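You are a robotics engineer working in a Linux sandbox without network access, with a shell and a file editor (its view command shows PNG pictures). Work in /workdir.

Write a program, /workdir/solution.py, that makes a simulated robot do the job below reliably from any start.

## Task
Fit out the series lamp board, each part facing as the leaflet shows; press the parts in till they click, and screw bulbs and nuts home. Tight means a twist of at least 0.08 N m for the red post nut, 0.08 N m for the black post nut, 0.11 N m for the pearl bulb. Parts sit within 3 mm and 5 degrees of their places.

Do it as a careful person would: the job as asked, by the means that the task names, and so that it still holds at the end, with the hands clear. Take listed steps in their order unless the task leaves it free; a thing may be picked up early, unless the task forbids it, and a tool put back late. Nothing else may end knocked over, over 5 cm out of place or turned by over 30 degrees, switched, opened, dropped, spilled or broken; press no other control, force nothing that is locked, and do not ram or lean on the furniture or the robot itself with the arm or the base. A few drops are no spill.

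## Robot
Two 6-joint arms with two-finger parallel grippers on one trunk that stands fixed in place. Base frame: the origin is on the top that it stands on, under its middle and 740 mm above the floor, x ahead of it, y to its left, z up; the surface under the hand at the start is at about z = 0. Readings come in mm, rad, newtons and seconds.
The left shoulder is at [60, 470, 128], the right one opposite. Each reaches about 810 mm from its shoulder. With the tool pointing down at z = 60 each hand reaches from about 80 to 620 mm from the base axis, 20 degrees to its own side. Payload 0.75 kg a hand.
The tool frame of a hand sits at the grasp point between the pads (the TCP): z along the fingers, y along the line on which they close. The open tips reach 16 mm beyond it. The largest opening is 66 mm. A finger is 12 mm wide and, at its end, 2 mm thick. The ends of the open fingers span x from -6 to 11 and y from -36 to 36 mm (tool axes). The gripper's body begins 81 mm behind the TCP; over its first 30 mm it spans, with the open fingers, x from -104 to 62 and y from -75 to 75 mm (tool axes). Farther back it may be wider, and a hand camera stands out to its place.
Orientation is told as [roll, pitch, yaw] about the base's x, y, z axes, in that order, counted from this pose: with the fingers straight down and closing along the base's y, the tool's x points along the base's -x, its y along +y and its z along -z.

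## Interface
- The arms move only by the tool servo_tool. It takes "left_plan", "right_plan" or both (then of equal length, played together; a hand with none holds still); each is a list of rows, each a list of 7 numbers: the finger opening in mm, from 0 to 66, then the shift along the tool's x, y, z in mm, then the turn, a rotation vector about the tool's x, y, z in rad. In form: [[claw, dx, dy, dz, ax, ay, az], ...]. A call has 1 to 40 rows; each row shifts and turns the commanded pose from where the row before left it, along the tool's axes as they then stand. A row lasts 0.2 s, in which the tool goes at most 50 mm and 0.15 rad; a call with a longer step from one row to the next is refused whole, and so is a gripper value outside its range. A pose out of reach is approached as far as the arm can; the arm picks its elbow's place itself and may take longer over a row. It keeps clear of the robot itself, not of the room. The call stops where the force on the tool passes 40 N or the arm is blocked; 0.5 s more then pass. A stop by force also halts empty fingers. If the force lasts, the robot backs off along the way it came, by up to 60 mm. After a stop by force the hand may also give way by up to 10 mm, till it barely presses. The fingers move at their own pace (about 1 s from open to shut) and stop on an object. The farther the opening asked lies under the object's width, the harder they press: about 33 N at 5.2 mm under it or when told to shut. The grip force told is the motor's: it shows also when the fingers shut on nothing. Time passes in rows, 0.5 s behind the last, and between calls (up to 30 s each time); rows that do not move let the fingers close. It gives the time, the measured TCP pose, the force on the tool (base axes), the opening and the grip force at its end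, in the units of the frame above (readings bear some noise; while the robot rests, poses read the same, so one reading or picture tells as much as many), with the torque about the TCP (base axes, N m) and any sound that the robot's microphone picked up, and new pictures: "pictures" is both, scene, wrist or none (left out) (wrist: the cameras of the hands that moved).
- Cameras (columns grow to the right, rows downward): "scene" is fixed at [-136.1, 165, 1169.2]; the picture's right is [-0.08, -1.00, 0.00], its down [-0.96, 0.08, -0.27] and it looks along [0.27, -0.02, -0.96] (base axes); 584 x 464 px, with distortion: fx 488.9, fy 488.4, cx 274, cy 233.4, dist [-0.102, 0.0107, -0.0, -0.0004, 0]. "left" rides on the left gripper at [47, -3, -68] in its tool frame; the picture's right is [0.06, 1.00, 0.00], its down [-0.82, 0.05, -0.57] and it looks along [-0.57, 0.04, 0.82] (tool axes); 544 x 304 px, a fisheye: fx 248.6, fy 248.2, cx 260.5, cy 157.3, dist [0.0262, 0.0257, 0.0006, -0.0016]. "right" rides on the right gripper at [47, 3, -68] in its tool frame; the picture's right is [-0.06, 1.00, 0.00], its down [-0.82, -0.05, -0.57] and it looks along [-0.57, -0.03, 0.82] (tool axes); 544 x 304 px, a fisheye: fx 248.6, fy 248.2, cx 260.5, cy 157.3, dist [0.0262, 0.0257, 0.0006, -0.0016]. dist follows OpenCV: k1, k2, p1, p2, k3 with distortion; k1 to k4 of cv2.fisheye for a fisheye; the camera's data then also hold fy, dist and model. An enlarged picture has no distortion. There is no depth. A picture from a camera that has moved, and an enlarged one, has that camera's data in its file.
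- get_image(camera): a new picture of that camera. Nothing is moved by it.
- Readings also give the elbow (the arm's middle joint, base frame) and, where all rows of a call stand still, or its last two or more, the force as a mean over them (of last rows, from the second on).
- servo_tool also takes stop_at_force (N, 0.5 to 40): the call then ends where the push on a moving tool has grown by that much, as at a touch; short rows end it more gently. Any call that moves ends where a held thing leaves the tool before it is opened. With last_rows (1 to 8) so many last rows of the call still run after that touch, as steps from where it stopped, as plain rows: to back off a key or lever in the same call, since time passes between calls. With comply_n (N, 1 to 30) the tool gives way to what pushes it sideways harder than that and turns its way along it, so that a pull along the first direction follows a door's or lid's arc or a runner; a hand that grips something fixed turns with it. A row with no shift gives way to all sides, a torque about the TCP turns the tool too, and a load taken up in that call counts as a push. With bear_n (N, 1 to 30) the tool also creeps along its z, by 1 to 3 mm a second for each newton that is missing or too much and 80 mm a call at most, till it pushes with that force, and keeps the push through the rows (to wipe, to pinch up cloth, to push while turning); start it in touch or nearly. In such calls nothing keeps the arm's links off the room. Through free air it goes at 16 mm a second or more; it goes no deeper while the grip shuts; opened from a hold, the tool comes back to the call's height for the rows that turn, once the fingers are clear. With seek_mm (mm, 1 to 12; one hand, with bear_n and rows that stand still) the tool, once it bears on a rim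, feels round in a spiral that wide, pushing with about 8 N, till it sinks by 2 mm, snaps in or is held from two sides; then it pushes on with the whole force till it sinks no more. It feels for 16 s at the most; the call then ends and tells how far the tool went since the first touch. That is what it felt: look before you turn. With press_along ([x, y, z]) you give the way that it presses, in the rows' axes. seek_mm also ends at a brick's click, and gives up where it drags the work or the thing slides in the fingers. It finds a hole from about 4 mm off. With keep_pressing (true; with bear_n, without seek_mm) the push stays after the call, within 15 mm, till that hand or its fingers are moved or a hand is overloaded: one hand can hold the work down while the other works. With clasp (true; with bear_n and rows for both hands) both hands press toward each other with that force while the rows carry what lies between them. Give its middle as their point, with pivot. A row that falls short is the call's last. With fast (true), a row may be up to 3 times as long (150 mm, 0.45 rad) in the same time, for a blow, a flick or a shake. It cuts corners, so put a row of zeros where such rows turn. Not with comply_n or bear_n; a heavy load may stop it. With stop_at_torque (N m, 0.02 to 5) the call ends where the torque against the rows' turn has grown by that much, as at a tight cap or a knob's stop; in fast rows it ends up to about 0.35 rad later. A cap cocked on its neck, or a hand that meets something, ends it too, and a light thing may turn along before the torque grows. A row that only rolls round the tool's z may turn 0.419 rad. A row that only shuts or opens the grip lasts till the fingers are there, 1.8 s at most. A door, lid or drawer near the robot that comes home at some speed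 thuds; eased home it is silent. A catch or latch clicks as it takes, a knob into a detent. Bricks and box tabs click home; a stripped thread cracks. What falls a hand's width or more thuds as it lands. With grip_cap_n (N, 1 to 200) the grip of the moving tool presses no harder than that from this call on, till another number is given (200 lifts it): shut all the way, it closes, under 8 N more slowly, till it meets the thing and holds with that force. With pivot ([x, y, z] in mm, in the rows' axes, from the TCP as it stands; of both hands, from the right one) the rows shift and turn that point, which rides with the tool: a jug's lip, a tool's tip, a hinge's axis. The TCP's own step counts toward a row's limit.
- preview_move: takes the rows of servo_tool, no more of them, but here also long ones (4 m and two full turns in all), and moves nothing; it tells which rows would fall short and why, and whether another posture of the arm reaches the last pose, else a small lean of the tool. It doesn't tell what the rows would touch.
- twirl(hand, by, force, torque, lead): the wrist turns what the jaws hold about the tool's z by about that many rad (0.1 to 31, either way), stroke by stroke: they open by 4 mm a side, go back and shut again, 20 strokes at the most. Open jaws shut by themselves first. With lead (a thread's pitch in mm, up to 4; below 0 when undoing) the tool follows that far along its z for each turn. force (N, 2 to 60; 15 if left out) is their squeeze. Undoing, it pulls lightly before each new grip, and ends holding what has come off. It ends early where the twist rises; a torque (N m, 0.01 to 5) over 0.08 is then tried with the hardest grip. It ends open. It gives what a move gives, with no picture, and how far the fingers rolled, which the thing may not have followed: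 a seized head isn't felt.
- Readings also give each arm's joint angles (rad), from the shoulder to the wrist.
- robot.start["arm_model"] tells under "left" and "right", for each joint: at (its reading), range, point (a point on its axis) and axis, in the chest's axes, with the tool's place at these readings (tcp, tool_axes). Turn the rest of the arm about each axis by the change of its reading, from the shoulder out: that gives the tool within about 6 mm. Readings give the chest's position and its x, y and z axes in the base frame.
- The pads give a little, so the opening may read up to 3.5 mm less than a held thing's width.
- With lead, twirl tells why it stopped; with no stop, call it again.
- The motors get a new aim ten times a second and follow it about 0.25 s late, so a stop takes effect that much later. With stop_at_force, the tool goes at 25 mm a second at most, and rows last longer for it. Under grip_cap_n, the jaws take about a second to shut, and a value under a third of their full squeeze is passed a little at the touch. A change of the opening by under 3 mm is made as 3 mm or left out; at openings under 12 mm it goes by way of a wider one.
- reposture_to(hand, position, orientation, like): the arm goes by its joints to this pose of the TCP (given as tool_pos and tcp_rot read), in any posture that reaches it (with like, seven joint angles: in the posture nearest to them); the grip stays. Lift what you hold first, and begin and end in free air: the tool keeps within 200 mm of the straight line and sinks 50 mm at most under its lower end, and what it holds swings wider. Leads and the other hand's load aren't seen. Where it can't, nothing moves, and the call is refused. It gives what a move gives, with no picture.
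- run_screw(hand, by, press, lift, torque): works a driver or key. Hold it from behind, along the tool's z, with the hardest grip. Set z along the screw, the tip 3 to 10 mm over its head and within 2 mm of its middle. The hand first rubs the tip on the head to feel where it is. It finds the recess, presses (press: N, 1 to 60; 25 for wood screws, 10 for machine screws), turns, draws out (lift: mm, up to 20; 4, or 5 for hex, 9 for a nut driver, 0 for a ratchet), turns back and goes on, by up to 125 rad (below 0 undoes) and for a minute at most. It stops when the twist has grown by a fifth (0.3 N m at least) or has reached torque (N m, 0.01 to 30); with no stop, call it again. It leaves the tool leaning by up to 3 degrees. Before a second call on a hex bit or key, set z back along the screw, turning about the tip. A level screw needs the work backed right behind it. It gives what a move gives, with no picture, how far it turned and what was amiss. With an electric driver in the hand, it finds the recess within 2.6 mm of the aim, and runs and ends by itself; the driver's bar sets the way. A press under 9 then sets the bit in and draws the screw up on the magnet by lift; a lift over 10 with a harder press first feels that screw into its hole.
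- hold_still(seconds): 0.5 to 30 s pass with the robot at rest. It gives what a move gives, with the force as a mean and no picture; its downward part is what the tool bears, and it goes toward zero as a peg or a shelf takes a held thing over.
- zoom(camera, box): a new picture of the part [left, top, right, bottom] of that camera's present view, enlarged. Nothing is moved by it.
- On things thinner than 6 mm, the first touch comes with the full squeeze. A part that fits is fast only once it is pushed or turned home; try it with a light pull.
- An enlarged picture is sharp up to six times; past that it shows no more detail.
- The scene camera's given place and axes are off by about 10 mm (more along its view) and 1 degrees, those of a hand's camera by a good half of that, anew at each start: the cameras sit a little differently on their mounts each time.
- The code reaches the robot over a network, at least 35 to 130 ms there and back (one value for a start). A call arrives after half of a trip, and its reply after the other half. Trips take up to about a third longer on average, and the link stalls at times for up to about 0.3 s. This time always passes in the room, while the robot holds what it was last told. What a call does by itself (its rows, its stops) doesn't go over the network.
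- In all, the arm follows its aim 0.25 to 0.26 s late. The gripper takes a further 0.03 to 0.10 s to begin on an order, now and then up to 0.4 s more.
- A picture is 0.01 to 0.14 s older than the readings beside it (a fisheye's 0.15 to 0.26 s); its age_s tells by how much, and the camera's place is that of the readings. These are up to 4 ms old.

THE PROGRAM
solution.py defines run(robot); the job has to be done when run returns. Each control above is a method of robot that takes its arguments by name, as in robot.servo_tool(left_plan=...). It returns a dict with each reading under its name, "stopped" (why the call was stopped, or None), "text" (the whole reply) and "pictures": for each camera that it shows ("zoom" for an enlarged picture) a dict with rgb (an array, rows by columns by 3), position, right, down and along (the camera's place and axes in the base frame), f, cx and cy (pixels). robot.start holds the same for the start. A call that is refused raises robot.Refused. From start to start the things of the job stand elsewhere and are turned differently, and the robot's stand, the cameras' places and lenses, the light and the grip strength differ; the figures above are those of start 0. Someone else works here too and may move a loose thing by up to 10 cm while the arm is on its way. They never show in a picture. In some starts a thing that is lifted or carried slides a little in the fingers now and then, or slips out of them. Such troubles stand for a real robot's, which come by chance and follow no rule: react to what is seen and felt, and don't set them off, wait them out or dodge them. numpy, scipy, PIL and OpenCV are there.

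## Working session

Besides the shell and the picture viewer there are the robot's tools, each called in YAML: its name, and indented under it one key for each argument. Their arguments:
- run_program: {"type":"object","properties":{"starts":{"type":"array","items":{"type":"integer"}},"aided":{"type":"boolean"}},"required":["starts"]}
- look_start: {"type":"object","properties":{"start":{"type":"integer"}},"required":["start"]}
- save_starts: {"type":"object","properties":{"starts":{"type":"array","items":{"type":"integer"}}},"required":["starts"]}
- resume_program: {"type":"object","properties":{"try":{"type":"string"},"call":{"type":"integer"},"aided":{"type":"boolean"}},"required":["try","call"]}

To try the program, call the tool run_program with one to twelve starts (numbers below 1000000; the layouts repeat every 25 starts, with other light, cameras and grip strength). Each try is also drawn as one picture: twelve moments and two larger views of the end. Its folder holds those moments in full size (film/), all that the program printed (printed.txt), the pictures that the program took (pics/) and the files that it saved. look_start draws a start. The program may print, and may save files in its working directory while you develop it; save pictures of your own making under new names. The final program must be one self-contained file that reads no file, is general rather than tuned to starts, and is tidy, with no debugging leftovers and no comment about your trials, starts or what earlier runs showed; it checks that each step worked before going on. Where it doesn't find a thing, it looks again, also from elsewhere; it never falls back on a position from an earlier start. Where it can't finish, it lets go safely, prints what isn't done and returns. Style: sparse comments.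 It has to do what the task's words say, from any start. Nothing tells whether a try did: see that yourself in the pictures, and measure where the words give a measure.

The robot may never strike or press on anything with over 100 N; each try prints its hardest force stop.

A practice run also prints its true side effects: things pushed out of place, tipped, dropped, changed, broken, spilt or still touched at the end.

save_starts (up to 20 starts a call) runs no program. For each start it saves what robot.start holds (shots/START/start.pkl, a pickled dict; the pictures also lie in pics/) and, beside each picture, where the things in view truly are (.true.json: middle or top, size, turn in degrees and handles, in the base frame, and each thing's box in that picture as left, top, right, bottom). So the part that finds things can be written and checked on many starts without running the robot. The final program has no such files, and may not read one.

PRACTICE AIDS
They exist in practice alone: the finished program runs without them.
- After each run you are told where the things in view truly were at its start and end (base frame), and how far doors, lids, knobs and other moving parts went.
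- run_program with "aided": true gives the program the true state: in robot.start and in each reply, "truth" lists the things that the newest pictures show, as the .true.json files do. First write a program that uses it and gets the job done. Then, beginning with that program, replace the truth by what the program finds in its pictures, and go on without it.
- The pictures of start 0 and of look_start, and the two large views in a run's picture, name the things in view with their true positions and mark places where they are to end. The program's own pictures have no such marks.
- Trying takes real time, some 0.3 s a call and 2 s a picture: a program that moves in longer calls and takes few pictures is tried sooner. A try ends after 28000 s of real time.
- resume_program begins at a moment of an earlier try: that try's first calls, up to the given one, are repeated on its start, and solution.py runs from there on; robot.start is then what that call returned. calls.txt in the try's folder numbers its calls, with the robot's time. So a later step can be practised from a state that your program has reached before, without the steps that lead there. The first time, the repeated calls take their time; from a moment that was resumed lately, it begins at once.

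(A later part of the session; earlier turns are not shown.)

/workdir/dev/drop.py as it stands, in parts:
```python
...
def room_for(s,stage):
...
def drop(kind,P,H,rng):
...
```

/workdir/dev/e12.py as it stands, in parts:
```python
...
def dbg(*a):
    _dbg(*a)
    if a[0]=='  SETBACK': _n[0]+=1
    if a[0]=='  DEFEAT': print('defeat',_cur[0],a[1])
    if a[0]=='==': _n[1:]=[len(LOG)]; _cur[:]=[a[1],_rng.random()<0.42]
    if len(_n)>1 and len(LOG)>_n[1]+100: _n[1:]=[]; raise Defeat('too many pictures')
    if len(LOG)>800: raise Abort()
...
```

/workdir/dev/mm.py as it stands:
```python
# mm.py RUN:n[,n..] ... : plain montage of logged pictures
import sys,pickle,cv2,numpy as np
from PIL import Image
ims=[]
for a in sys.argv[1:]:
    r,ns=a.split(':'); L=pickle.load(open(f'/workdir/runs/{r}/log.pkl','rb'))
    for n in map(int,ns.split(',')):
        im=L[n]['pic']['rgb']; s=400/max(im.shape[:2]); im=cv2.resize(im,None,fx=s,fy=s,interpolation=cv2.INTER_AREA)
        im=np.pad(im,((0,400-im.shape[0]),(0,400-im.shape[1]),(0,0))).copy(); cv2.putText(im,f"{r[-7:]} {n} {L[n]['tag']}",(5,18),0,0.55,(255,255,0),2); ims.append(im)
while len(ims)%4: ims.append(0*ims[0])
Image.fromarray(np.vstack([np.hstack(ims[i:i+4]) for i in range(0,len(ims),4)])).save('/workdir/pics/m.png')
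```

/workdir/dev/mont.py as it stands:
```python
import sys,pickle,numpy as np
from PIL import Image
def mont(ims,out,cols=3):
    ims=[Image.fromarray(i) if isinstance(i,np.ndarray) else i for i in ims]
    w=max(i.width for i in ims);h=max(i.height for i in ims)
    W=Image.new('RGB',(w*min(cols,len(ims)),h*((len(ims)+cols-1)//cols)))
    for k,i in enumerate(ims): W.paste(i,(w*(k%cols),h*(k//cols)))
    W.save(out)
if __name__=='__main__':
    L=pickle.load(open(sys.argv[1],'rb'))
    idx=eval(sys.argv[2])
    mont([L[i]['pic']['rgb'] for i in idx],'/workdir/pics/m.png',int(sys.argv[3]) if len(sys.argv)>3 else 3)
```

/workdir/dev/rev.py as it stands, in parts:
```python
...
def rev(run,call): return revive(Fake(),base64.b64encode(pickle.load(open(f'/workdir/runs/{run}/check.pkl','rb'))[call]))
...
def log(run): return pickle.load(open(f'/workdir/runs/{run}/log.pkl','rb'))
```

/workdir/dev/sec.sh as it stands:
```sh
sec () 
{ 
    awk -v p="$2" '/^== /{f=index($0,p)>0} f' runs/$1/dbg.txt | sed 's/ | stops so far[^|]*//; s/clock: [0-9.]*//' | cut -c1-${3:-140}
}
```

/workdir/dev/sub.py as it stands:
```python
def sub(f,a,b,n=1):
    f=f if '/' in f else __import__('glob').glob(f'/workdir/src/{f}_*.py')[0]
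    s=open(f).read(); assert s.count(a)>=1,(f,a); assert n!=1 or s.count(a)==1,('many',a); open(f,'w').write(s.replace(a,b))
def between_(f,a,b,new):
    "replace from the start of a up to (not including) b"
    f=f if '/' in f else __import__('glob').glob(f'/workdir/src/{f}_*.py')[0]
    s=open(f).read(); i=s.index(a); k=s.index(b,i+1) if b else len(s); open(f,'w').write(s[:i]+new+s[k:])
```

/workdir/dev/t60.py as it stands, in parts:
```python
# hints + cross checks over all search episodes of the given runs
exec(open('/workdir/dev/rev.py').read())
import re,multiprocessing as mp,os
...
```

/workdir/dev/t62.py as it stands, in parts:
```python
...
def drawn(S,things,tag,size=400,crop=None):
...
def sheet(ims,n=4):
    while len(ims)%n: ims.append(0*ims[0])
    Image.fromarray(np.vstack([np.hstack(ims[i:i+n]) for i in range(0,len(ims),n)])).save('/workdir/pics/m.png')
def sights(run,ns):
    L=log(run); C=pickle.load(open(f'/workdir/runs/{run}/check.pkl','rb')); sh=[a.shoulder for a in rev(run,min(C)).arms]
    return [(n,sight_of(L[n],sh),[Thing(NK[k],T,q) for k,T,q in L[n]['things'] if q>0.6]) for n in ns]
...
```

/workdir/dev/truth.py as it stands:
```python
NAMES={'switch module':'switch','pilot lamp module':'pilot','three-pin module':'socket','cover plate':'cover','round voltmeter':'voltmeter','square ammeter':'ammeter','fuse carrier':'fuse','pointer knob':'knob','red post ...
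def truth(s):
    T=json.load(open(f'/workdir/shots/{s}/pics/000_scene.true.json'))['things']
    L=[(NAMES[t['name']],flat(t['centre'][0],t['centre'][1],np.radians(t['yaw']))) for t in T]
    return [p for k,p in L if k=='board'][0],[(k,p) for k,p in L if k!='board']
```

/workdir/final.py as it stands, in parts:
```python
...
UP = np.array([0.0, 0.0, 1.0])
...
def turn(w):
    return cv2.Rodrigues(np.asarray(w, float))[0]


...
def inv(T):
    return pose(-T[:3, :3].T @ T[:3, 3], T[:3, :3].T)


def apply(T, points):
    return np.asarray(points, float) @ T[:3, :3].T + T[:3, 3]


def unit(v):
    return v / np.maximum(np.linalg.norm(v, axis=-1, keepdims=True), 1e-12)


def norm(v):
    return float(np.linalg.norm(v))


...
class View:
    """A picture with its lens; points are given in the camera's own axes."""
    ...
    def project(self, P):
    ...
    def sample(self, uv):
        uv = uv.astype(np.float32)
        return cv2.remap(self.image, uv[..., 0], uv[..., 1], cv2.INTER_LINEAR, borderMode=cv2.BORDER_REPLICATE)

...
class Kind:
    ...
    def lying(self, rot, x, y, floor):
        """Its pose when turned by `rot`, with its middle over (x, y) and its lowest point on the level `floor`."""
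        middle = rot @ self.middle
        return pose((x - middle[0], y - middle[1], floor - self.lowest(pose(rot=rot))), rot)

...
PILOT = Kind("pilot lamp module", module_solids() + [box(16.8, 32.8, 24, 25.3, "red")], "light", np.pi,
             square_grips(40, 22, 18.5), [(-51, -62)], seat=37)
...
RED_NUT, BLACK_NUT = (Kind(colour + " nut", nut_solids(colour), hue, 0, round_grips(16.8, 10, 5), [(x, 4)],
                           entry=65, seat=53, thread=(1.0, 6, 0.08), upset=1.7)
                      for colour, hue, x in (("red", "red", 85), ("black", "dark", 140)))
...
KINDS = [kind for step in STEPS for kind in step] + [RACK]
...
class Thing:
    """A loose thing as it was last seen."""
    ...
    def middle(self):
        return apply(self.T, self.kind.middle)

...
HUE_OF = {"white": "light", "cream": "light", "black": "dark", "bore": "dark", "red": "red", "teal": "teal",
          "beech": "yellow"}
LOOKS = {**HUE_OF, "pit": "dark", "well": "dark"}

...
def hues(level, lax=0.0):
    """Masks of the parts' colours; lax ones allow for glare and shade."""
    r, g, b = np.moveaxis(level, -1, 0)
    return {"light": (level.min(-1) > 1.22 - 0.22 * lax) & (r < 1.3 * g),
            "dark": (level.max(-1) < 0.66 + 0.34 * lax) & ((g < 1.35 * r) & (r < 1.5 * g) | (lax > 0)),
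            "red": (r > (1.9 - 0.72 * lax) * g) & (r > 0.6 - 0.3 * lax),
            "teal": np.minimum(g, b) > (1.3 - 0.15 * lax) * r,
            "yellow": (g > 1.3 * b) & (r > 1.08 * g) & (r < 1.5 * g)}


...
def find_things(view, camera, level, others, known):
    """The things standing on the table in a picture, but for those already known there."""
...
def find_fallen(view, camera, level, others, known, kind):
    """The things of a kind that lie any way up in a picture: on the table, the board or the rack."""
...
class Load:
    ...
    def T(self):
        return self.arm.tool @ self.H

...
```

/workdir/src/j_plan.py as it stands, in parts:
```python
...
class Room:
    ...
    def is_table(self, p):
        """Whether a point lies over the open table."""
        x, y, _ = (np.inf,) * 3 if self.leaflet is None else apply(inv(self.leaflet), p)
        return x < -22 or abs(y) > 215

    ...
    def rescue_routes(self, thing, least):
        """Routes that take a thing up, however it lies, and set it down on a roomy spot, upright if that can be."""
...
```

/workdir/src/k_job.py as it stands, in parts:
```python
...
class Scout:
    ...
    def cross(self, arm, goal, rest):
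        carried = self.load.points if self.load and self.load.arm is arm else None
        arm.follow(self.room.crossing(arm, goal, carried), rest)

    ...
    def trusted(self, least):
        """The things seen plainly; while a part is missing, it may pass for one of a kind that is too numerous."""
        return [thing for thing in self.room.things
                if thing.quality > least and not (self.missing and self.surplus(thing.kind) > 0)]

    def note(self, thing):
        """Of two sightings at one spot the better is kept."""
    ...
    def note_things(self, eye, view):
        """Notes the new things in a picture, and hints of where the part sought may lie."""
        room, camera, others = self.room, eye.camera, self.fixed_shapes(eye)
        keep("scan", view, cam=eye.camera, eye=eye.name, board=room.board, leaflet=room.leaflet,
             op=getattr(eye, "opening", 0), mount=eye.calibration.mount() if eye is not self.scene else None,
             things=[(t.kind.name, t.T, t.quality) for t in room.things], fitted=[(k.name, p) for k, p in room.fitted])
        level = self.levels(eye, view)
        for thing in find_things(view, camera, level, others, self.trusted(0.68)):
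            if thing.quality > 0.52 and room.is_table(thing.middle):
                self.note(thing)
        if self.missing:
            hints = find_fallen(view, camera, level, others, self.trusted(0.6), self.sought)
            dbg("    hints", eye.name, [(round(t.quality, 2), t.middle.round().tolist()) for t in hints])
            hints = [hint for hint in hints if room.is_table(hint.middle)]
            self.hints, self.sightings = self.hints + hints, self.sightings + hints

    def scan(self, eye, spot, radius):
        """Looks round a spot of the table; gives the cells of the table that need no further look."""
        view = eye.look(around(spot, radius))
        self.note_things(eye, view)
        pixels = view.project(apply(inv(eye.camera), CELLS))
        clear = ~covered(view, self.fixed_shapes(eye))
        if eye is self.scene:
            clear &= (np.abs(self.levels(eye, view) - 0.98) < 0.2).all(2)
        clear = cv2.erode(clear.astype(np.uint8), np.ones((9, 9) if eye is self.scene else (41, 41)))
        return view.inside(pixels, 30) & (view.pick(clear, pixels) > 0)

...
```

```bash
cd /workdir && cat dev/env.py | head -20; cat > dev/t63.py <<'E'
# rescue routes for every resting face on the open table
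exec(open('/workdir/dev/drop.py').read().split("if __name__")[0])
def faces(k):
    out=[]
    for n in k.rests:
        key=(round(n[2],1),) if k.round else tuple(np.round([abs(n[0]),abs(n[1]),n[2]],1))
        if key not in [o[0] for o in out] and n[2]>-0.99: out.append((key,n))
    return [n for _,n in out]
def one(a):
    k,n=KINDS[a[0]],a[1]; j=room_for(14,9); R=j.room; R.things=[]; o=[]
    ax=np.cross(n,-UP); rot=turn(unit(ax)*np.arccos(-n[2])) if norm(ax)>1e-3 else turn((np.pi,0,0))
    for yaw in np.arange(6)*np.pi/3:
        t=Thing(k,k.lying(turn(UP*yaw)@rot,260,290,0)); R.things=[t]
        r=R.rescue_routes(t,-1.5)
        o.append('%.0f/%.0f'%(r[0].cost,np.degrees(np.arccos(min(1,r[0].goal[2,2])))) if r else 'NONE')
    return '%-18s tilt %3.0f n %s tip %.0f  %s'%(k.name,np.degrees(np.arccos(-n[2])),n.round(1),np.degrees(k.tipping),' '.join(o))
if __name__=='__main__':
    from multiprocessing import Pool
    names=sys.argv[1:]
    with Pool(2) as p:
        for s in p.map(one,[(i,n) for i,k in enumerate(KINDS[:-1]) if k not in(PILOT,BLACK_NUT) and (not names or k.name in names) for n in faces(k)],1): print(s)
E
time python3 dev/t63.py
```

```text
import glob,pickle,sys,json,time
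from scipy.optimize import least_squares
for f in sorted(glob.glob('/workdir/src/[a-y]_*.py')): exec(compile(open(f).read(),f,'exec'))
exec(open('/workdir/dev/dims.py').read()); exec(open('/workdir/dev/mont.py').read().split("if __name__")[0])
np.set_printoptions(suppress=True,linewidth=160,precision=2)
def load(r): return pickle.load(open(glob.glob(f'/workdir/runs/{r:03d}_*/log.pkl')[0],'rb'))
def dbg(*a): pass
def keep(*a,**k): return 0
def deg(v): return np.asarray(v)*[1,1,1,57.3,57.3,57.3]
exec(open('/workdir/dev/truth.py').read())
BOARD=Shape(board_solids(),2.0)
KD=dict(zip(('switch','pilot','socket','cover','voltmeter','ammeter','knob','fuse','red nut','black nut','bulb','rack'),KINDS)); SHAPES={k:v.shape for k,v in KD.items()}; KN={v:k for k,v in KD.items()}
def runs(r,s=None): return sorted(glob.glob(f'/workdir/runs/{r:03d}_start*'))
def loadpic(f):
    d=json.load(open(f[:-4]+'.json')); d['rgb']=np.array(Image.open(f).convert('RGB')); return d
def dbg_heard(r): pass
switch module      tilt 117 n [-0.9 -0.   0.5] tip 32  186/19 552/117 552/117 186/19 186/19 552/117
switch module      tilt  61 n [ 0.   0.9 -0.5] tip 32  21/0 19/0 21/0 22/0 22/0 21/0
switch module      tilt  72 n [ 1.  -0.  -0.3] tip 32  31/0 31/0 34/0 32/0 31/0 62/5
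switch module      tilt 108 n [ 0.  -1.   0.3] tip 32  552/108 553/108 125/14 126/14 169/19 125/14
switch module      tilt 102 n [1.  0.  0.2] tip 32  113/10 113/10 162/19 113/10 118/14 552/102
switch module      tilt 129 n [-0.   0.8  0.6] tip 32  217/74 216/74 218/74 219/74 217/74 217/74
switch module      tilt 118 n [-0.   0.9  0.5] tip 32  166/19 553/118 166/19 552/118 553/118 166/19
switch module      tilt 174 n [ 0.  -0.1  1. ] tip 32  418/83 425/86 307/74 308/74 441/80 308/74
three-pin module   tilt  61 n [ 0.   0.9 -0.5] tip 52  21/0 19/0 21/0 22/0 22/0 21/0
three-pin module   tilt 118 n [-0.   0.9  0.5] tip 52  125/31 141/31 124/31 552/118 553/118 124/31
three-pin module   tilt  72 n [ 1.   0.  -0.3] tip 52  28/0 28/0 28/0 28/0 28/0 43/8
three-pin module   tilt 108 n [-0.   1.   0.3] tip 52  102/23 114/31 103/23 140/31 121/31 102/23
three-pin module   tilt 102 n [-1.  -0.   0.2] tip 52  87/16 88/23 107/31 87/16 87/16 88/23
three-pin module   tilt 121 n [-0.9 -0.   0.5] tip 52  128/31 141/31 552/121 129/31 128/31 152/31
three-pin module   tilt 180 n [0. 0. 1.] tip 52  341/74 342/74 349/74 341/74 342/74 349/74
cover plate        tilt  90 n [-0.  1.  0.] tip 41  554/90 552/90 552/90 554/90 552/90 552/90
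cover plate        tilt  90 n [1. 0. 0.] tip 41  50/0 50/0 55/6 51/0 50/0 49/0
cover plate        tilt 180 n [ 0. -0.  1.] tip 41  288/74 288/74 317/74 288/74 288/74 317/74
voltmeter          tilt  90 n [ 0.9 -0.3  0. ] tip 56  58/8 56/8 56/8 63/8 61/8 78/25
voltmeter          tilt  71 n [-0.3 -0.9 -0.3] tip 56  27/0 40/0 27/0 27/0 37/8 27/0
voltmeter          tilt 180 n [-0.  0.  1.] tip 56  373/80 373/80 373/80 373/80 373/80 373/80
ammeter            tilt  90 n [-0.  1.  0.] tip 53  58/8 70/8 58/8 80/24 71/16 58/8
ammeter            tilt  90 n [1. 0. 0.] tip 53  59/8 58/8 65/8 58/8 63/8 80/24
ammeter            tilt  67 n [ 0.   0.9 -0.4] tip 53  24/0 30/0 25/0 34/0 25/0 25/0
ammeter            tilt 180 n [ 0. -0.  1.] tip 53  334/74 335/74 335/74 334/74 335/74 335/74
ammeter            tilt  67 n [-0.9 -0.  -0.4] tip 53  24/0 25/0 33/0 24/0 25/0 24/0
knob               tilt  90 n [ 0.8 -0.5  0. ] tip 52  90/23 76/16 76/16 94/23 76/16 100/31
knob               tilt 180 n [-0.  0.  1.] tip 52  424/86 424/86 423/86 424/86 424/86 423/86
fuse carrier       tilt  73 n [-0.   1.  -0.3] tip 21  33/0 48/0 33/0 75/3 43/0 33/0
fuse carrier       tilt  90 n [-0. -1.  0.] tip 21  552/90 552/90 72/0 73/0 153/6 73/0
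fuse carrier       tilt  58 n [ 0.8 -0.  -0.5] tip 21  19/0 19/0 18/0 18/0 19/0 19/0
fuse carrier       tilt  99 n [0.  1.  0.2] tip 21  119/6 210/12 119/6 552/99 553/99 119/6
fuse carrier       tilt 111 n [-0.9  0.   0.4] tip 21  157/12 194/12 552/111 158/12 157/12 552/111
fuse carrier       tilt  90 n [ 1. -0.  0.] tip 21  60/0 60/0 86/6 60/0 61/0 552/90
fuse carrier       tilt 180 n [-0. -0.  1.] tip 21  336/74 336/74 454/86 336/74 336/74 454/86
red nut            tilt  90 n [-0.7 -0.7  0. ] tip 40  93/12 148/24 90/12 91/12 91/6 91/6
red nut            tilt 180 n [ 0. -0.  1.] tip 40  462/86 462/89 462/89 462/86 462/89 462/89
bulb               tilt  80 n [-0.8 -0.5 -0.2] tip 15  40/0 82/0 65/0 34/0 34/0 33/0
real	1m0.937s
user	1m58.758s
sys	0m0.245s
```

```bash
cd /workdir && cat > dev/t64.py <<'E'
exec(open('/workdir/dev/rev.py').read())
L=log('041_start9'); ims=[]
for n in (93,98,95,100,121,123):
    e=L[n]; v=View(e['pic']); T=e['T']
    x,y=np.meshgrid(np.arange(-100,100,0.25),np.arange(-35,35,0.25)); P=np.stack([x,y,0*x+9],-1)
    im=v.sample(v.project(apply(T,P))).astype(np.uint8); im=np.ascontiguousarray(im); cv2.putText(im,str(n),(5,18),0,0.6,(255,255,0),2); ims.append(im)
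    print(n,v.rgb.shape,v.f,(inv(T))[:3,3].round())
Image.fromarray(np.vstack([np.hstack(ims[i:i+2]) for i in (0,2,4)])).save('pics/m.png')
E
python3 dev/t64.py; cat dev/rev.py
```

```text
93 (544, 544, 3) [375.2 375.2] [-124.   -2.  188.]
98 (544, 544, 3) [365.6 365.6] [-125.   -2.  188.]
95 (544, 544, 3) [404.9 404.9] [-53.  -2. 101.]
100 (544, 544, 3) [401.4 401.4] [-53.  -1.  99.]
121 (544, 544, 3) [352.2 352.2] [124.   1. 185.]
123 (544, 544, 3) [410.8 410.8] [ 51.   1. 102.]
exec(open('/workdir/dev/env.py').read())
import zlib,base64
_h=open('/workdir/dev/hooks.py').read(); _d=dbg
exec(_h[_h.index('class Counter'):_h.index('def dump')].replace('_pk','pickle').replace('_zl','zlib').replace('_b64','base64').replace('_tm','time'))
class Fake: start={}; Refused=Exception
NK={k.name:k for k in KINDS}
def rev(run,call): return revive(Fake(),base64.b64encode(pickle.load(open(f'/workdir/runs/{run}/check.pkl','rb'))[call]))
def shape_of(e):
    S=board_solids()
    for k,p in e.get('fitted',[]): S+=[s.moved(flat(*p,0,NK[k].seat)) for s in NK[k].shape.solids]
    return Shape(S,2.0,bears=True)
def others_of(e):
    o=[(shape_of(e),inv(e['cam'])@e['board'])]+([(LEAFLET,inv(e['cam'])@e['leaflet'])] if e.get('leaflet') is not None else [])
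    if e.get('mount') is not None: o+=[(Shape(finger_solids(e['op']),0.7),inv(e['mount']))]
    return o
def log(run): return pickle.load(open(f'/workdir/runs/{run}/log.pkl','rb'))
```

View /workdir/pics/m.png

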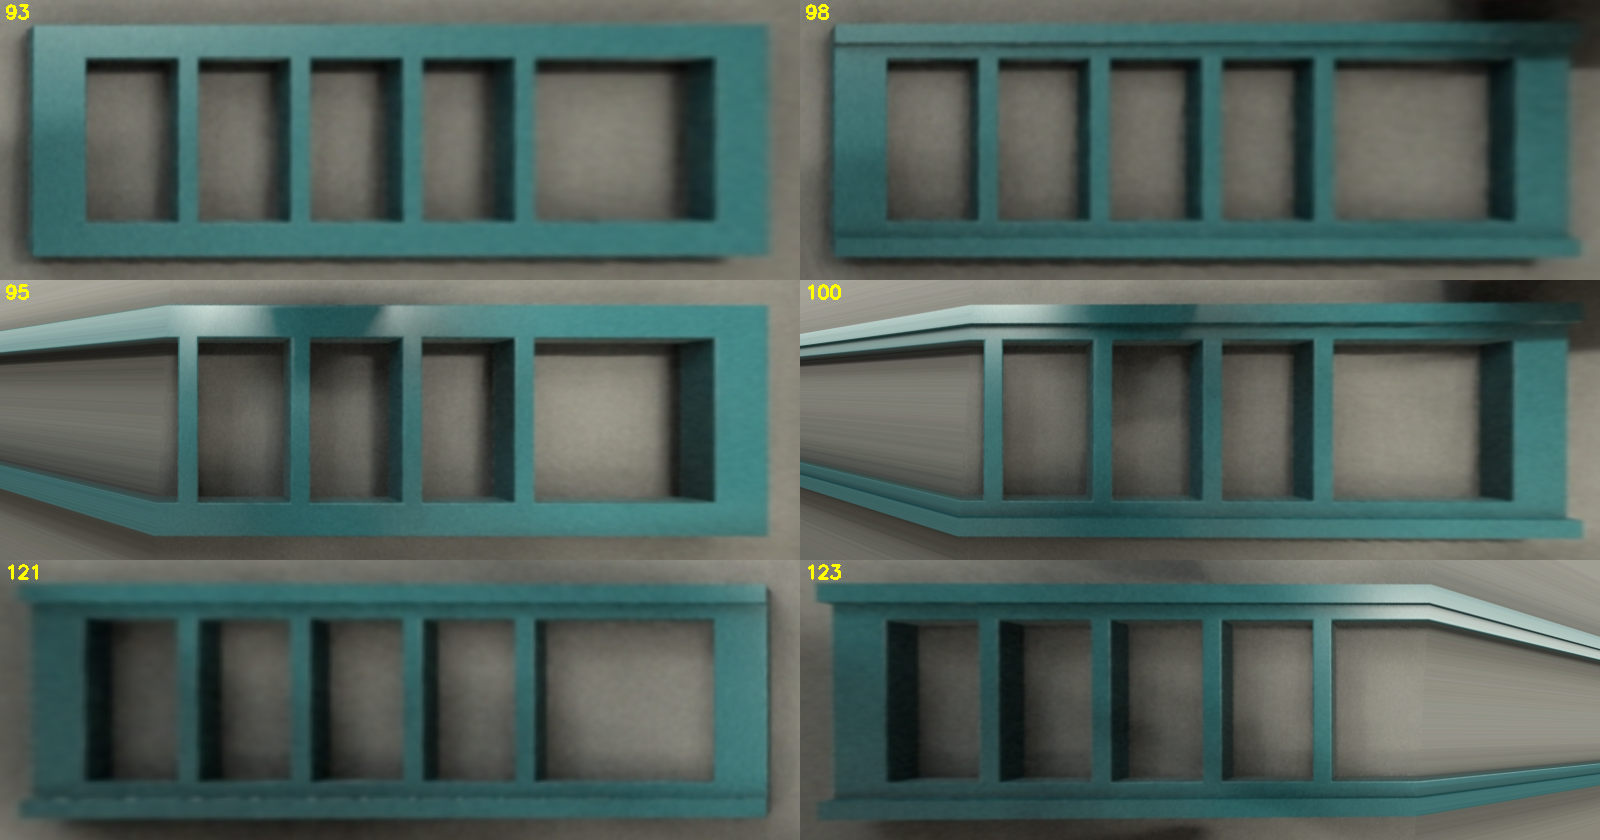

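```bash
cd /workdir && . dev/sec.sh; f(){ sec "$1" "$2" 150 | grep -v "lower\|settled\|lacking" | uniq -c | cut -c6- | head -$3; echo; }; f 041_start6 "red nut" 50; f 041_start9 "black nut" 100 | sed -n '/FORCED/,$p' | head -50
```

```text
 1 == red nut (85, 4) call 1034 clock 2662.90
 1   route right fit [346.5  -36.66] 10.87 lean 0 w 16.80 d 5 at [ 622.64 -355.22] 15.00 end tilt 0.00 0.00
 1     part 322 0.63 0.63 [-0.3  -0.39  2.31 -0.34 -1.56  0.  ]
 1     near 324 0.49 [ 0.3  -0.09 -1.37 -0.22 -1.16 -0.  ]
 1     grip 14.80 16.80 33.10
 1   FORCED red nut [159. -98. 208.] call 1044
 1       HEARD thud 2686.10
 1   SETBACK forced drop 
 1   LOST at [428.9  -86.95 193.62] 1047
 1         look 325
 2     hints right [(0.6, [500.0, -153.0, 8.0])]
 1     hints right [(0.67, [501.0, -153.0, 8.0])]
 5     hints scene []
 1     hints scene [(0.64, [500.0, -154.0, 8.0])]
 1     hints scene [(0.63, [500.0, -154.0, 8.0])]
 1     hints scene []
 1     hints right []
 2     hints left []
 2     hints right []
 1     hints left [(0.64, [501.0, -153.0, 8.0])]
 1     hints left []
 1     hints right []
 2     hints left []
 1     hints right [(0.58, [500.0, -153.0, 8.0])]
 1     hints right [(0.53, [500.0, -153.0, 8.0])]
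 1     hints left [(0.7, [502.0, -154.0, 8.0])]
 1     hints right [(0.62, [501.0, -154.0, 8.0])]
 2     hints left []
 2     hints right []
 1     hints left [(0.63, [501.0, -153.0, 8.0])]
 1     hints left []
 5     hints scene []
 1     hints scene [(0.63, [500.0, -154.0, 8.0])]
 1     hints scene [(0.65, [500.0, -154.0, 8.0])]
 1     hints scene []
 1     hints right []
 2     hints left []
 1     hints right []
 1     hints left [(0.62, [501.0, -153.0, 8.0])]
 1     hints right []
 1     hints left []
 1     hints right []
 1     hints right [(0.57, [500.0, -153.0, 8.0])]
 2     hints left []
 1     hints right [(0.53, [500.0, -153.0, 8.0])]
 1     hints left [(0.7, [501.0, -154.0, 8.0])]
 1     hints right [(0.62, [501.0, -153.0, 8.0])]
 2     hints left []
 2     hints right []
 1     hints left [(0.64, [502.0, -153.0, 8.0])]

 1   FORCED black nut [133.  32. 113.] call 1080
 1   SETBACK forced drop 
 1   LOST at [ 368.81 -175.62  101.76] 1083
 1         look 242
 1     hints right [(0.57, [332.0, -163.0, 69.0]), (0.3, [400.0, -145.0, 66.0]), (0.37, [383.0, -212.0, 91.0])]
 1     hints right [(0.55, [332.0, -161.0, 65.0]), (0.32, [377.0, -165.0, 60.0])]
 1     hints right [(0.68, [333.0, -158.0, 49.0])]
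 1     seen black nut 1.00 [ 336.68 -149.38   49.22] -25.48 tilt 90.05
 1   route right rescue [ 171.86 -196.12] 1235.30 lean 0.10 w 18.03 d 5 at [ 336.68 -149.38] -25.48 end tilt 90.05 0.10
 1     near 246 0.37 [4.79 1.9  0.77 2.79 0.3  0.16]
 1     grip 14.80 18.03 33.40
 1     held 247 0.36 0.58 [-5.88  7.6   5.14  2.51 -9.73  0.82]
 1     down [ 171.89 -196.7     0.91] -7.58 90.33
 1         look 248
 1         look 249
 1     hints right [(0.62, [174.0, -214.0, 8.0])]
 1     hints right [(0.62, [174.0, -215.0, 8.0])]
 1     hints right [(0.56, [176.0, -215.0, 8.0])]
 1     hints right []
 1     hints right [(0.65, [175.0, -215.0, 10.0])]
 1     hints right [(0.49, [400.0, -74.0, 64.0]), (0.31, [397.0, -135.0, 56.0]), (0.47, [353.0, 14.0, 72.0]), (0.39, [349.0, 76.0, 73.0])]
 2     hints right []
 1     hints right [(0.41, [355.0, 95.0, 50.0])]
 1     hints right [(0.43, [352.0, 73.0, 65.0]), (0.34, [339.0, -63.0, 67.0])]
 2     hints left []
 1     hints scene [(0.51, [331.0, -480.0, 10.0]), (0.45, [322.0, -559.0, 10.0]), (0.38, [366.0, -327.0, 11.0]), (0.34, [-48.0, -426.0, 9.0]), (0.87, [17
 1     hints scene [(0.45, [-49.0, 65.0, 10.0]), (0.37, [416.0, -133.0, 56.0]), (0.81, [174.0, -214.0, 8.0])]
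 1     hints scene []
 1     hints scene [(0.36, [-28.0, 566.0, 12.0])]
 1     hints scene [(0.57, [330.0, -481.0, 8.0]), (0.39, [310.0, -570.0, 12.0]), (0.36, [499.0, -525.0, 8.0]), (0.32, [366.0, -331.0, 11.0]), (0.59, [375
 1     hints scene [(0.86, [174.0, -214.0, 8.0])]
 2     hints scene []
 2     hints right []
 1     hints right [(0.37, [391.0, -506.0, 8.0])]
 2     hints right []
 2     hints left []
 1     hints right []
 1     seen black nut 0.62 [ 80.37 353.17   0.  ] 85.40 tilt 0.00
 1       preview every row is in reach
 1   route left rescue [ 80. 200.] 126.95 lean 0.50 w 16.80 d 5 at [ 80.37 353.17] 85.40 end tilt 0.00 0.50
 1     near 279 0.07 [10.18 -4.94  0.12 -0.02  0.44  0.16]
 1     hints left [(0.33, [-39.0, 418.0, 12.0])]
 2     hints left []
 1     hints left [(0.41, [38.0, 584.0, 8.0])]
 1     hints right [(0.39, [403.0, -136.0, 63.0]), (0.47, [400.0, -75.0, 67.0]), (0.45, [352.0, 9.0, 76.0]), (0.4, [351.0, 93.0, 59.0])]
 4     hints left []
 1     hints right []
 1     hints right [(0.32, [445.0, -85.0, 8.0])]
 1     hints scene [(0.44, [335.0, -490.0, 10.0]), (0.34, [316.0, -570.0, 12.0]), (0.35, [366.0, -329.0, 11.0]), (0.36, [-42.0, -427.0, 11.0]), (0.87, [1
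 1     hints scene [(0.39, [419.0, -132.0, 56.0]), (0.44, [-34.0, 77.0, 10.0]), (0.82, [174.0, -214.0, 8.0])]
```

```bash
cd /workdir && . dev/sec.sh; f(){ sec "$1" "$2" 130 | grep -v "lower\|settled\|lacking" | uniq -c | cut -c6- | head -$3; echo; }; f 041_start6 "fuse carrier (-60" 100 | sed -n '/FORCED/,$p' | head -32; f 041_start12 "fuse carrier (-60" 100 | sed -n '/FORCED/,$p' | head -20; python3 dev/mm.py 041_start6:327,328 041_start9:250,251,252,254
```

```text
 1   FORCED fuse carrier [ 16.   4. 114.] call 799
 1   SETBACK forced drop 
 1   LOST at [262.73 -69.13  95.61] 802
 1         look 224
 1     hints right []
 1     hints right [(0.4, [162.0, -159.0, 89.0])]
 1     hints right [(0.55, [160.0, -167.0, 63.0])]
 1     hints right []
 1     hints right [(0.37, [166.0, -183.0, 62.0])]
 1     hints right [(0.35, [165.0, -183.0, 62.0])]
 1     seen fuse carrier 1.00 [ 166.43 -183.26   76.7 ] -68.08 tilt 179.99
 1   route right rescue [  26.17 -180.  ] 438.80 lean 0.70 w 14 d 4.00 at [ 166.43 -183.26] -68.08 end tilt 74.48 1.14
 1     near 231 0.33 [-1.17  0.59  0.07 -1.75  2.77  0.53]
 1       HALT | stopped in row 2 (right hand): the force on the tool passed its limit at 46 N (the readings are from after the stop);
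 1     hints right []
 1     hints right [(0.39, [169.0, -185.0, 62.0])]
 1     hints right [(0.44, [162.0, -184.0, 63.0])]
 2     hints right []
 1     hints right [(0.37, [164.0, -159.0, 86.0])]
 1     hints right []
 1     hints right [(0.36, [169.0, -183.0, 68.0])]
 1     hints right [(0.47, [162.0, -184.0, 63.0])]
 8     hints scene []
 1     hints right []
 1     hints left [(0.39, [2.0, 548.0, 22.0])]
 1     hints left []
 2     hints right []
 1     hints left []
 1     hints left [(0.32, [22.0, 339.0, 9.0])]
 1     hints right []
 2     hints left []
 1     hints right [(0.59, [348.0, -10.0, 62.0])]
 1   FORCED fuse carrier [-54. -54. 118.] call 686
 1   SETBACK forced drop 
 1   LOST at [288.41  83.53 100.36] 689
 1         look 201
 3     hints left []
 8     hints scene []
 3     hints left []
 1     hints right []
 1     hints left []
 1     hints right []
 1     hints left []
 1     hints right []
 1     hints left []
 2     hints right []
 8     hints scene []
 3     hints left []
 1     hints right []
 1     hints left []
 1     hints right []
 1     hints left []
```

View /workdir/pics/m.png

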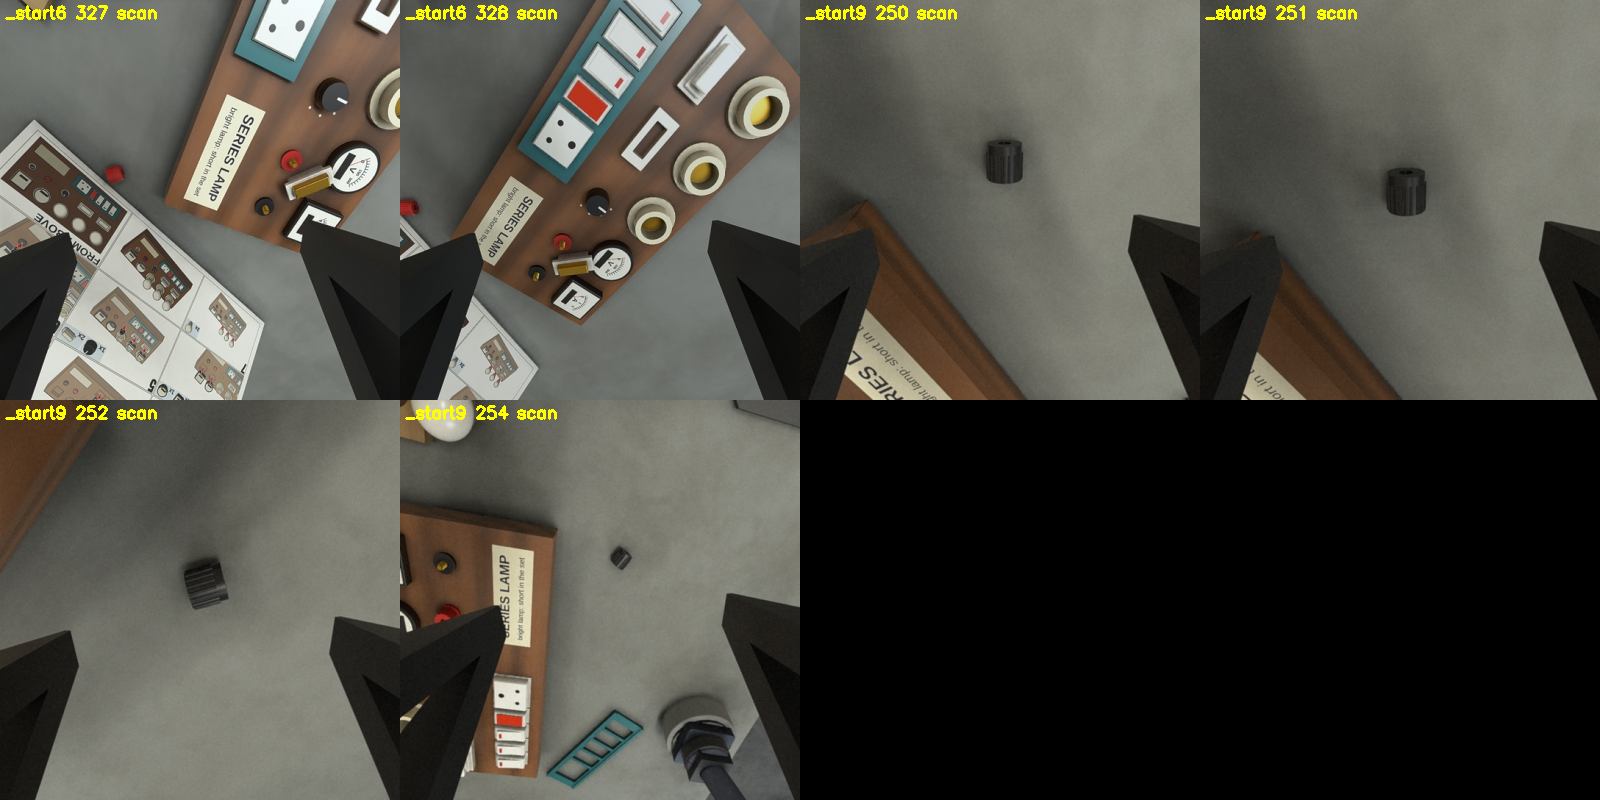

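```bash
cd /workdir && cp -r src src_bak12 && grep -n "HUE_OF\|LOOKS\|is_table\|hues(" src/*.py | cut -c1-170; cat dev/sub.py; sed -n 30,60p dev/t60.py
```

```text
src/i_detect.py:72:HUE_OF = {"white": "light", "cream": "light", "black": "dark", "bore": "dark", "red": "red", "teal": "teal",
src/i_detect.py:74:LOOKS = {**HUE_OF, "pit": "dark", "well": "dark"}
src/i_detect.py:87:def hues(level, lax=0.0):
src/i_detect.py:113:    masks, shares = hues(colours, 1.0), []
src/i_detect.py:115:    for name, hue in HUE_OF.items():
src/i_detect.py:119:            stains = hues(colours)["dark"][own].mean() if name == "white" else 0.0
src/i_detect.py:122:    spill = hues(colours, -0.6 * (kind.hue == "dark"))[kind.hue][outside].sum() / max((material >= 0).sum(), 1)
src/i_detect.py:132:            if P[:, 2].min() > 5 and not (hue and shape.bears and LOOKS.get(solid.material) != hue):
src/i_detect.py:198:    patches = [(*blot, hue) for hue, mask in hues(level).items() for blot in blots(view, camera, mask & free)]
src/i_detect.py:236:    for hue in {kind.hue, HUE_OF.get(kind.shape.solids[0].material, kind.hue)}:
src/i_detect.py:238:        patches += blots(view, camera, hues(level)[hue] & free, grain)
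src/j_plan.py:114:    def is_table(self, p):
src/k_job.py:199:            if thing.quality > 0.52 and room.is_table(thing.middle):
src/k_job.py:204:            hints = [hint for hint in hints if room.is_table(hint.middle)]
def sub(f,a,b,n=1):
    f=f if '/' in f else __import__('glob').glob(f'/workdir/src/{f}_*.py')[0]
    s=open(f).read(); assert s.count(a)>=1,(f,a); assert n!=1 or s.count(a)==1,('many',a); open(f,'w').write(s.replace(a,b))
def between_(f,a,b,new):
    "replace from the start of a up to (not including) b"
    f=f if '/' in f else __import__('glob').glob(f'/workdir/src/{f}_*.py')[0]
    s=open(f).read(); i=s.index(a); k=s.index(b,i+1) if b else len(s); open(f,'w').write(s[:i]+new+s[k:])
    eps=[e for r in runs for e in episodes(r)]; print(len(eps),sum(len(e[2]) for e in eps))
    with mp.Pool(4) as p: R=p.map(work,eps,1)
    pickle.dump(R,open('/tmp/t60.pkl','wb'))
```

```bash
cd /workdir && python3 - <<'E'
import sys; sys.path.insert(0,'dev')
from sub import *
sub('i','''          "beech": "yellow"}
LOOKS = {**HUE_OF, "pit": "dark", "well": "dark"}''','''          "beech": "yellow", "brass": "gold"}
LOOKS = {**{name: (hue,) for name, hue in HUE_OF.items()}, "pit": ("dark",), "well": ("dark", "gold")}''')
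sub('i','''            "yellow": (g > 1.3 * b) & (r > 1.08 * g) & (r < 1.5 * g)}''','''            "yellow": (g > 1.3 * b) & (r > 1.08 * g) & (r < 1.5 * g),
            "gold": (g > (1.9 - 0.6 * lax) * b) & (r > (1 - 0.1 * lax) * g) & (r < 1.6 * g)}''')
sub('i','''LOOKS.get(solid.material) != hue):''','''hue not in LOOKS.get(solid.material, ())):''')
sub('j','''    def is_table(self, p):
        """Whether a point lies over the open table."""
        x, y, _ = (np.inf,) * 3 if self.leaflet is None else apply(inv(self.leaflet), p)
        return x < -22 or abs(y) > 215''','''    def is_table(self, p, margin=22.0):
        """Whether a point lies over the open table, clear of the leaflet."""
        x, y, _ = (np.inf,) * 3 if self.leaflet is None else apply(inv(self.leaflet), p)
        return x < -margin or abs(y) > 215''')
between_('k','''        for thing in find_things(view, camera, level, others, self.trusted(0.68)):''','''    def scan(self''','''        things = [thing for thing in find_things(view, camera, level, others, self.trusted(0.68))
                  if thing.quality > 0.52 and room.is_table(thing.middle)]
        doubtful = [thing for thing in things if self.missing and thing.kind is self.sought and thing.quality < 0.7]
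        for thing in things:
            if thing not in doubtful:
                self.note(thing)
        if self.missing:
            hints = find_fallen(view, camera, level, others, self.trusted(0.6), self.sought)
            dbg("    hints", eye.name, [(round(t.quality, 2), t.middle.round().tolist()) for t in hints])
            hints = [hint for hint in hints if room.is_table(hint.middle, 0.0)]
            self.hints, self.sightings = self.hints + hints, self.sightings + hints
            for thing in doubtful:
                if not any(norm(hint.middle - thing.middle) < 25 and hint.quality > thing.quality + 0.05
                           and not hint.standing for hint in hints):
                    self.note(thing)

''')
E
cat > dev/t65.py <<'E'
# t65.py RUN:kind:n,n,... prints hints with tilt
exec(open('/workdir/dev/t62.py').read().split("if __name__=='__main__':\n    ims")[0])
def go(a):
    run,name,ns,*c=a.split(':'); crop=np.array(eval(c[0]),float) if c else None; ims=[]; out=[]
    for n,S,known in sights(run,map(int,ns.split(','))):
        known=[k for k in known if k.kind.name!=name or crop is None or norm(k.middle-crop)>30]
        hs=find_fallen(*S,known,NK[name]); ims.append(drawn(S,hs,str(n),300,crop=crop))
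        out.append(f'{run} {n} '+' | '.join('%.2f %s ax %s'%(h.quality,h.middle.round(),h.T[:3,2].round(1)) for h in hs))
    return ims,out
if __name__=='__main__':
    with mp.Pool(2) as p: R=p.map(go,sys.argv[1:],1)
    for _,o in R: print('\n'.join(o))
    sheet([i for ims,_ in R for i in ims],5)
E
python3 dev/t65.py "041_start7:fuse carrier:109,110,111,112,182:[501,-10,14]" "041_start6:fuse carrier:225,226,229,230,232:[345,-8,62]" "041_start12:fuse carrier:202,203,204:[265,93,78]" "041_start9:black nut:250,251,252,254:[174,-214,8]"
```

```text
041_start7 109 0.66 [501. -11.  14.] ax [ 0.  0. -1.]
041_start7 110 0.63 [501. -12.  14.] ax [-0. -0. -1.]
041_start7 111 0.52 [501. -12.  14.] ax [-0. -0. -1.]
041_start7 112 0.51 [501. -13.  14.] ax [-0. -0. -1.]
041_start7 182 0.59 [160. -20.  14.] ax [-0. -0. -1.]
041_start6 225 0.64 [348. -10.  62.] ax [ 0. -0. -1.]
041_start6 226 0.37 [ 156. -159.   58.] ax [-0.5 -0.1  0.9] | 0.74 [348. -11.  62.] ax [ 0. -0. -1.]
041_start6 229 
041_start6 230 0.35 [ 165. -183.   62.] ax [-0. -0.  1.]
041_start6 232 
041_start12 202 
041_start12 203 
041_start12 204 
041_start9 250 0.62 [ 174. -214.    8.] ax [-0.4 -0.9 -0. ]
041_start9 251 0.62 [ 174. -215.    8.] ax [-0.4 -0.9 -0. ]
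041_start9 252 0.56 [ 176. -215.    8.] ax [ 0.9 -0.4 -0. ]
041_start9 254 0.65 [ 175. -215.   10.] ax [-0.9  0.4  0.2]
```

View /workdir/pics/m.png

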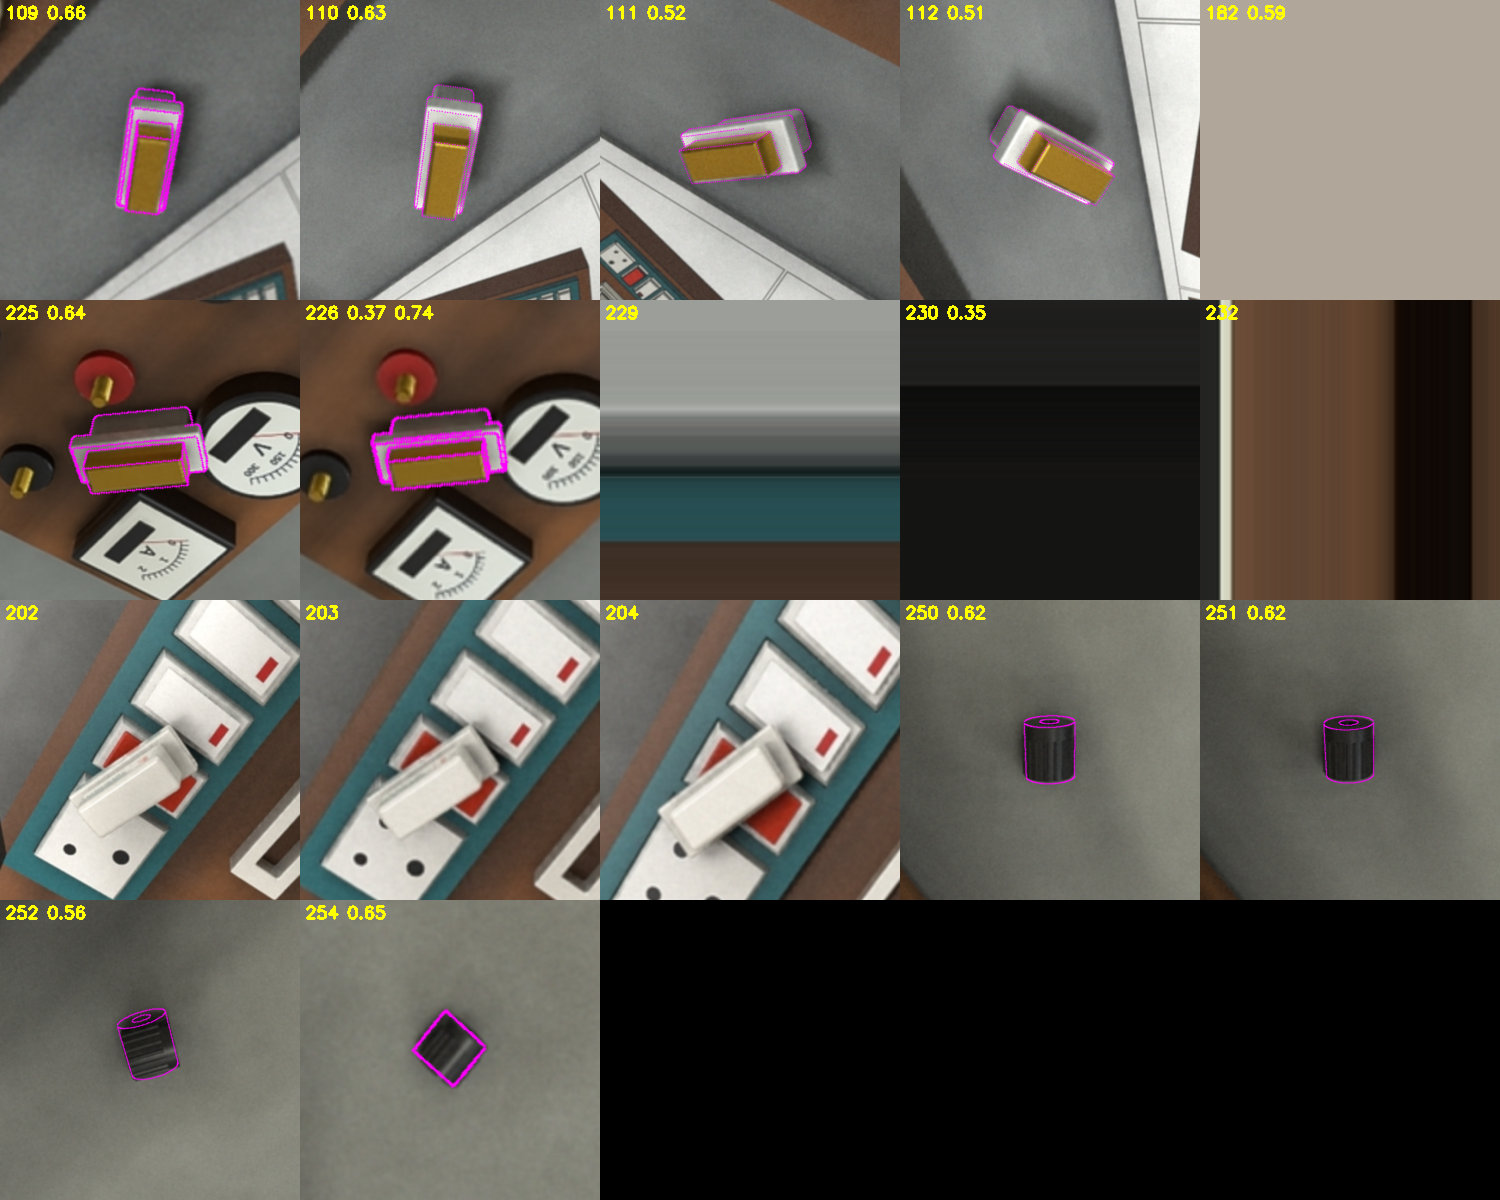

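```bash
cd /workdir && grep -n "def cast" -A22 src/b_shapes.py | head -60; grep -n "def rays" -A8 src/c_view.py; grep -n "def sample" -A8 src/c_view.py; grep -n "def raised" -A12 src/g_arm.py; grep -n "def backed_off" -A4 src/*.py;  grep -n "def move" -A12 src/g_arm.py
```

```text
93:    def cast(self, origin, rays):
94-        """Depth, material and normal where each ray first meets the shape."""
95-        depth = np.full(len(rays), np.inf)
96-        material = np.full(len(rays), -1)
97-        normal = np.zeros((len(rays), 3))
98-        for s in self.solids:
99-            c = s.centre - origin
100-            near = np.flatnonzero(c @ c - np.maximum(rays @ c, 0) ** 2 < s.radius ** 2)
101-            if not len(near):
102-                continue
103-            slope = rays[near] @ s.normals.T
104-            t = (s.offsets - s.normals @ origin) / np.where(np.abs(slope) < 1e-9, 1e-9, slope)
105-            enter = np.where(slope <= -1e-9, t, -np.inf)
106-            face = enter.argmax(1)
107-            t0 = enter[np.arange(len(near)), face]
108-            hit = (t0 < np.where(slope > -1e-9, t, np.inf).min(1)) & (t0 > 0) & (t0 < depth[near])
109-            k = near[hit]
110-            depth[k], material[k], normal[k] = t0[hit], s.materials[face[hit]], s.normals[face[hit]]
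111-        return depth, material, normal
112-
113-
38:    def rays(self, uv):
39-        K = np.array([[self.f[0], 0, self.c[0]], [0, self.f[1], self.c[1]], [0, 0, 1]])
40-        uv = np.asarray(uv, float).reshape(-1, 1, 2)
41-        if self.fisheye:
42-            xy = cv2.fisheye.undistortPoints(uv, K, self.dist[:4])
43-        else:
44-            xy = cv2.undistortPoints(uv, K, self.dist)
45-        return unit(np.c_[xy[:, 0], np.ones(len(uv))])
46-
55:    def sample(self, uv):
56-        uv = uv.astype(np.float32)
57-        return cv2.remap(self.image, uv[..., 0], uv[..., 1], cv2.INTER_LINEAR, borderMode=cv2.BORDER_REPLICATE)
58-
59-    def slopes(self, grain):
60-        """The change of colour along columns and rows, in a picture `grain` times as coarse."""
61-        if grain not in self.layers:
62-            small = cv2.resize(self.image, None, fx=1 / grain, fy=1 / grain, interpolation=cv2.INTER_AREA)
63-            small = cv2.GaussianBlur(small, (0, 0), 0.8)
127:    def raised(self, T, height):
128-        """T, higher by so much: straight up, but along the fingers near the arm's own foot."""
129-        return shift(*height * (T[:3, 2] / T[2, 2] if self.near_foot(T) else UP)) @ T
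130-
131-    def friction(self, q):
132-        """How far each joint trails a command that moves on, and how far its load bends it."""
133-        load = gravity_torques(self.chain.frames(q))
134-        band = np.array([0.003, 0.0065 + 0.0019 * abs(load[0]), 0.0075, 0.003, 0.003, 0.003])
135-        return band, np.r_[0, 0.0028 * load[0], 0.0015 * load[1], 0, 0, 0]
136-
137-    def rows(self, start, poses, longest=(48.0, 0.145)):
138-        rows = []
139-        for goal in poses:
src/g_arm.py:21:def backed_off(T, height):
src/g_arm.py-22-    """The tool, higher by so much, with each pad still in its plane."""
src/g_arm.py-23-    way = UP - T[2, 1] * T[:3, 1]
src/g_arm.py-24-    return shift(*height * way / way[2]) @ T
src/g_arm.py-25-
189:    def move(self, T, step=30.0, rest=1):
190-        self.follow(self.line(T, step), rest)
191-
192-    def miss(self, T, point=TIP, askance=0.018):
193-        """How far the tool's `point` is from where it would be with the tool at T, and whether the tool is askew."""
194-        T, tool = self.within_reach(T, point=point), self.tool
195-        return apply(T, point) - apply(tool, point), norm(rotvec(inv(T) @ tool)) > askance
196-
197-    def mending(self, T, miss, point):
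198-        """Joint angles that mend a small miss. Near full stretch the shoulder moves in jerks, so it is spared."""
199-        if self.stretch(T) < 590:
200-            return self.joints(shift(*miss) @ self.tool)
201-        free = np.eye(6)[[0, 2, 4]] * 0.001
```

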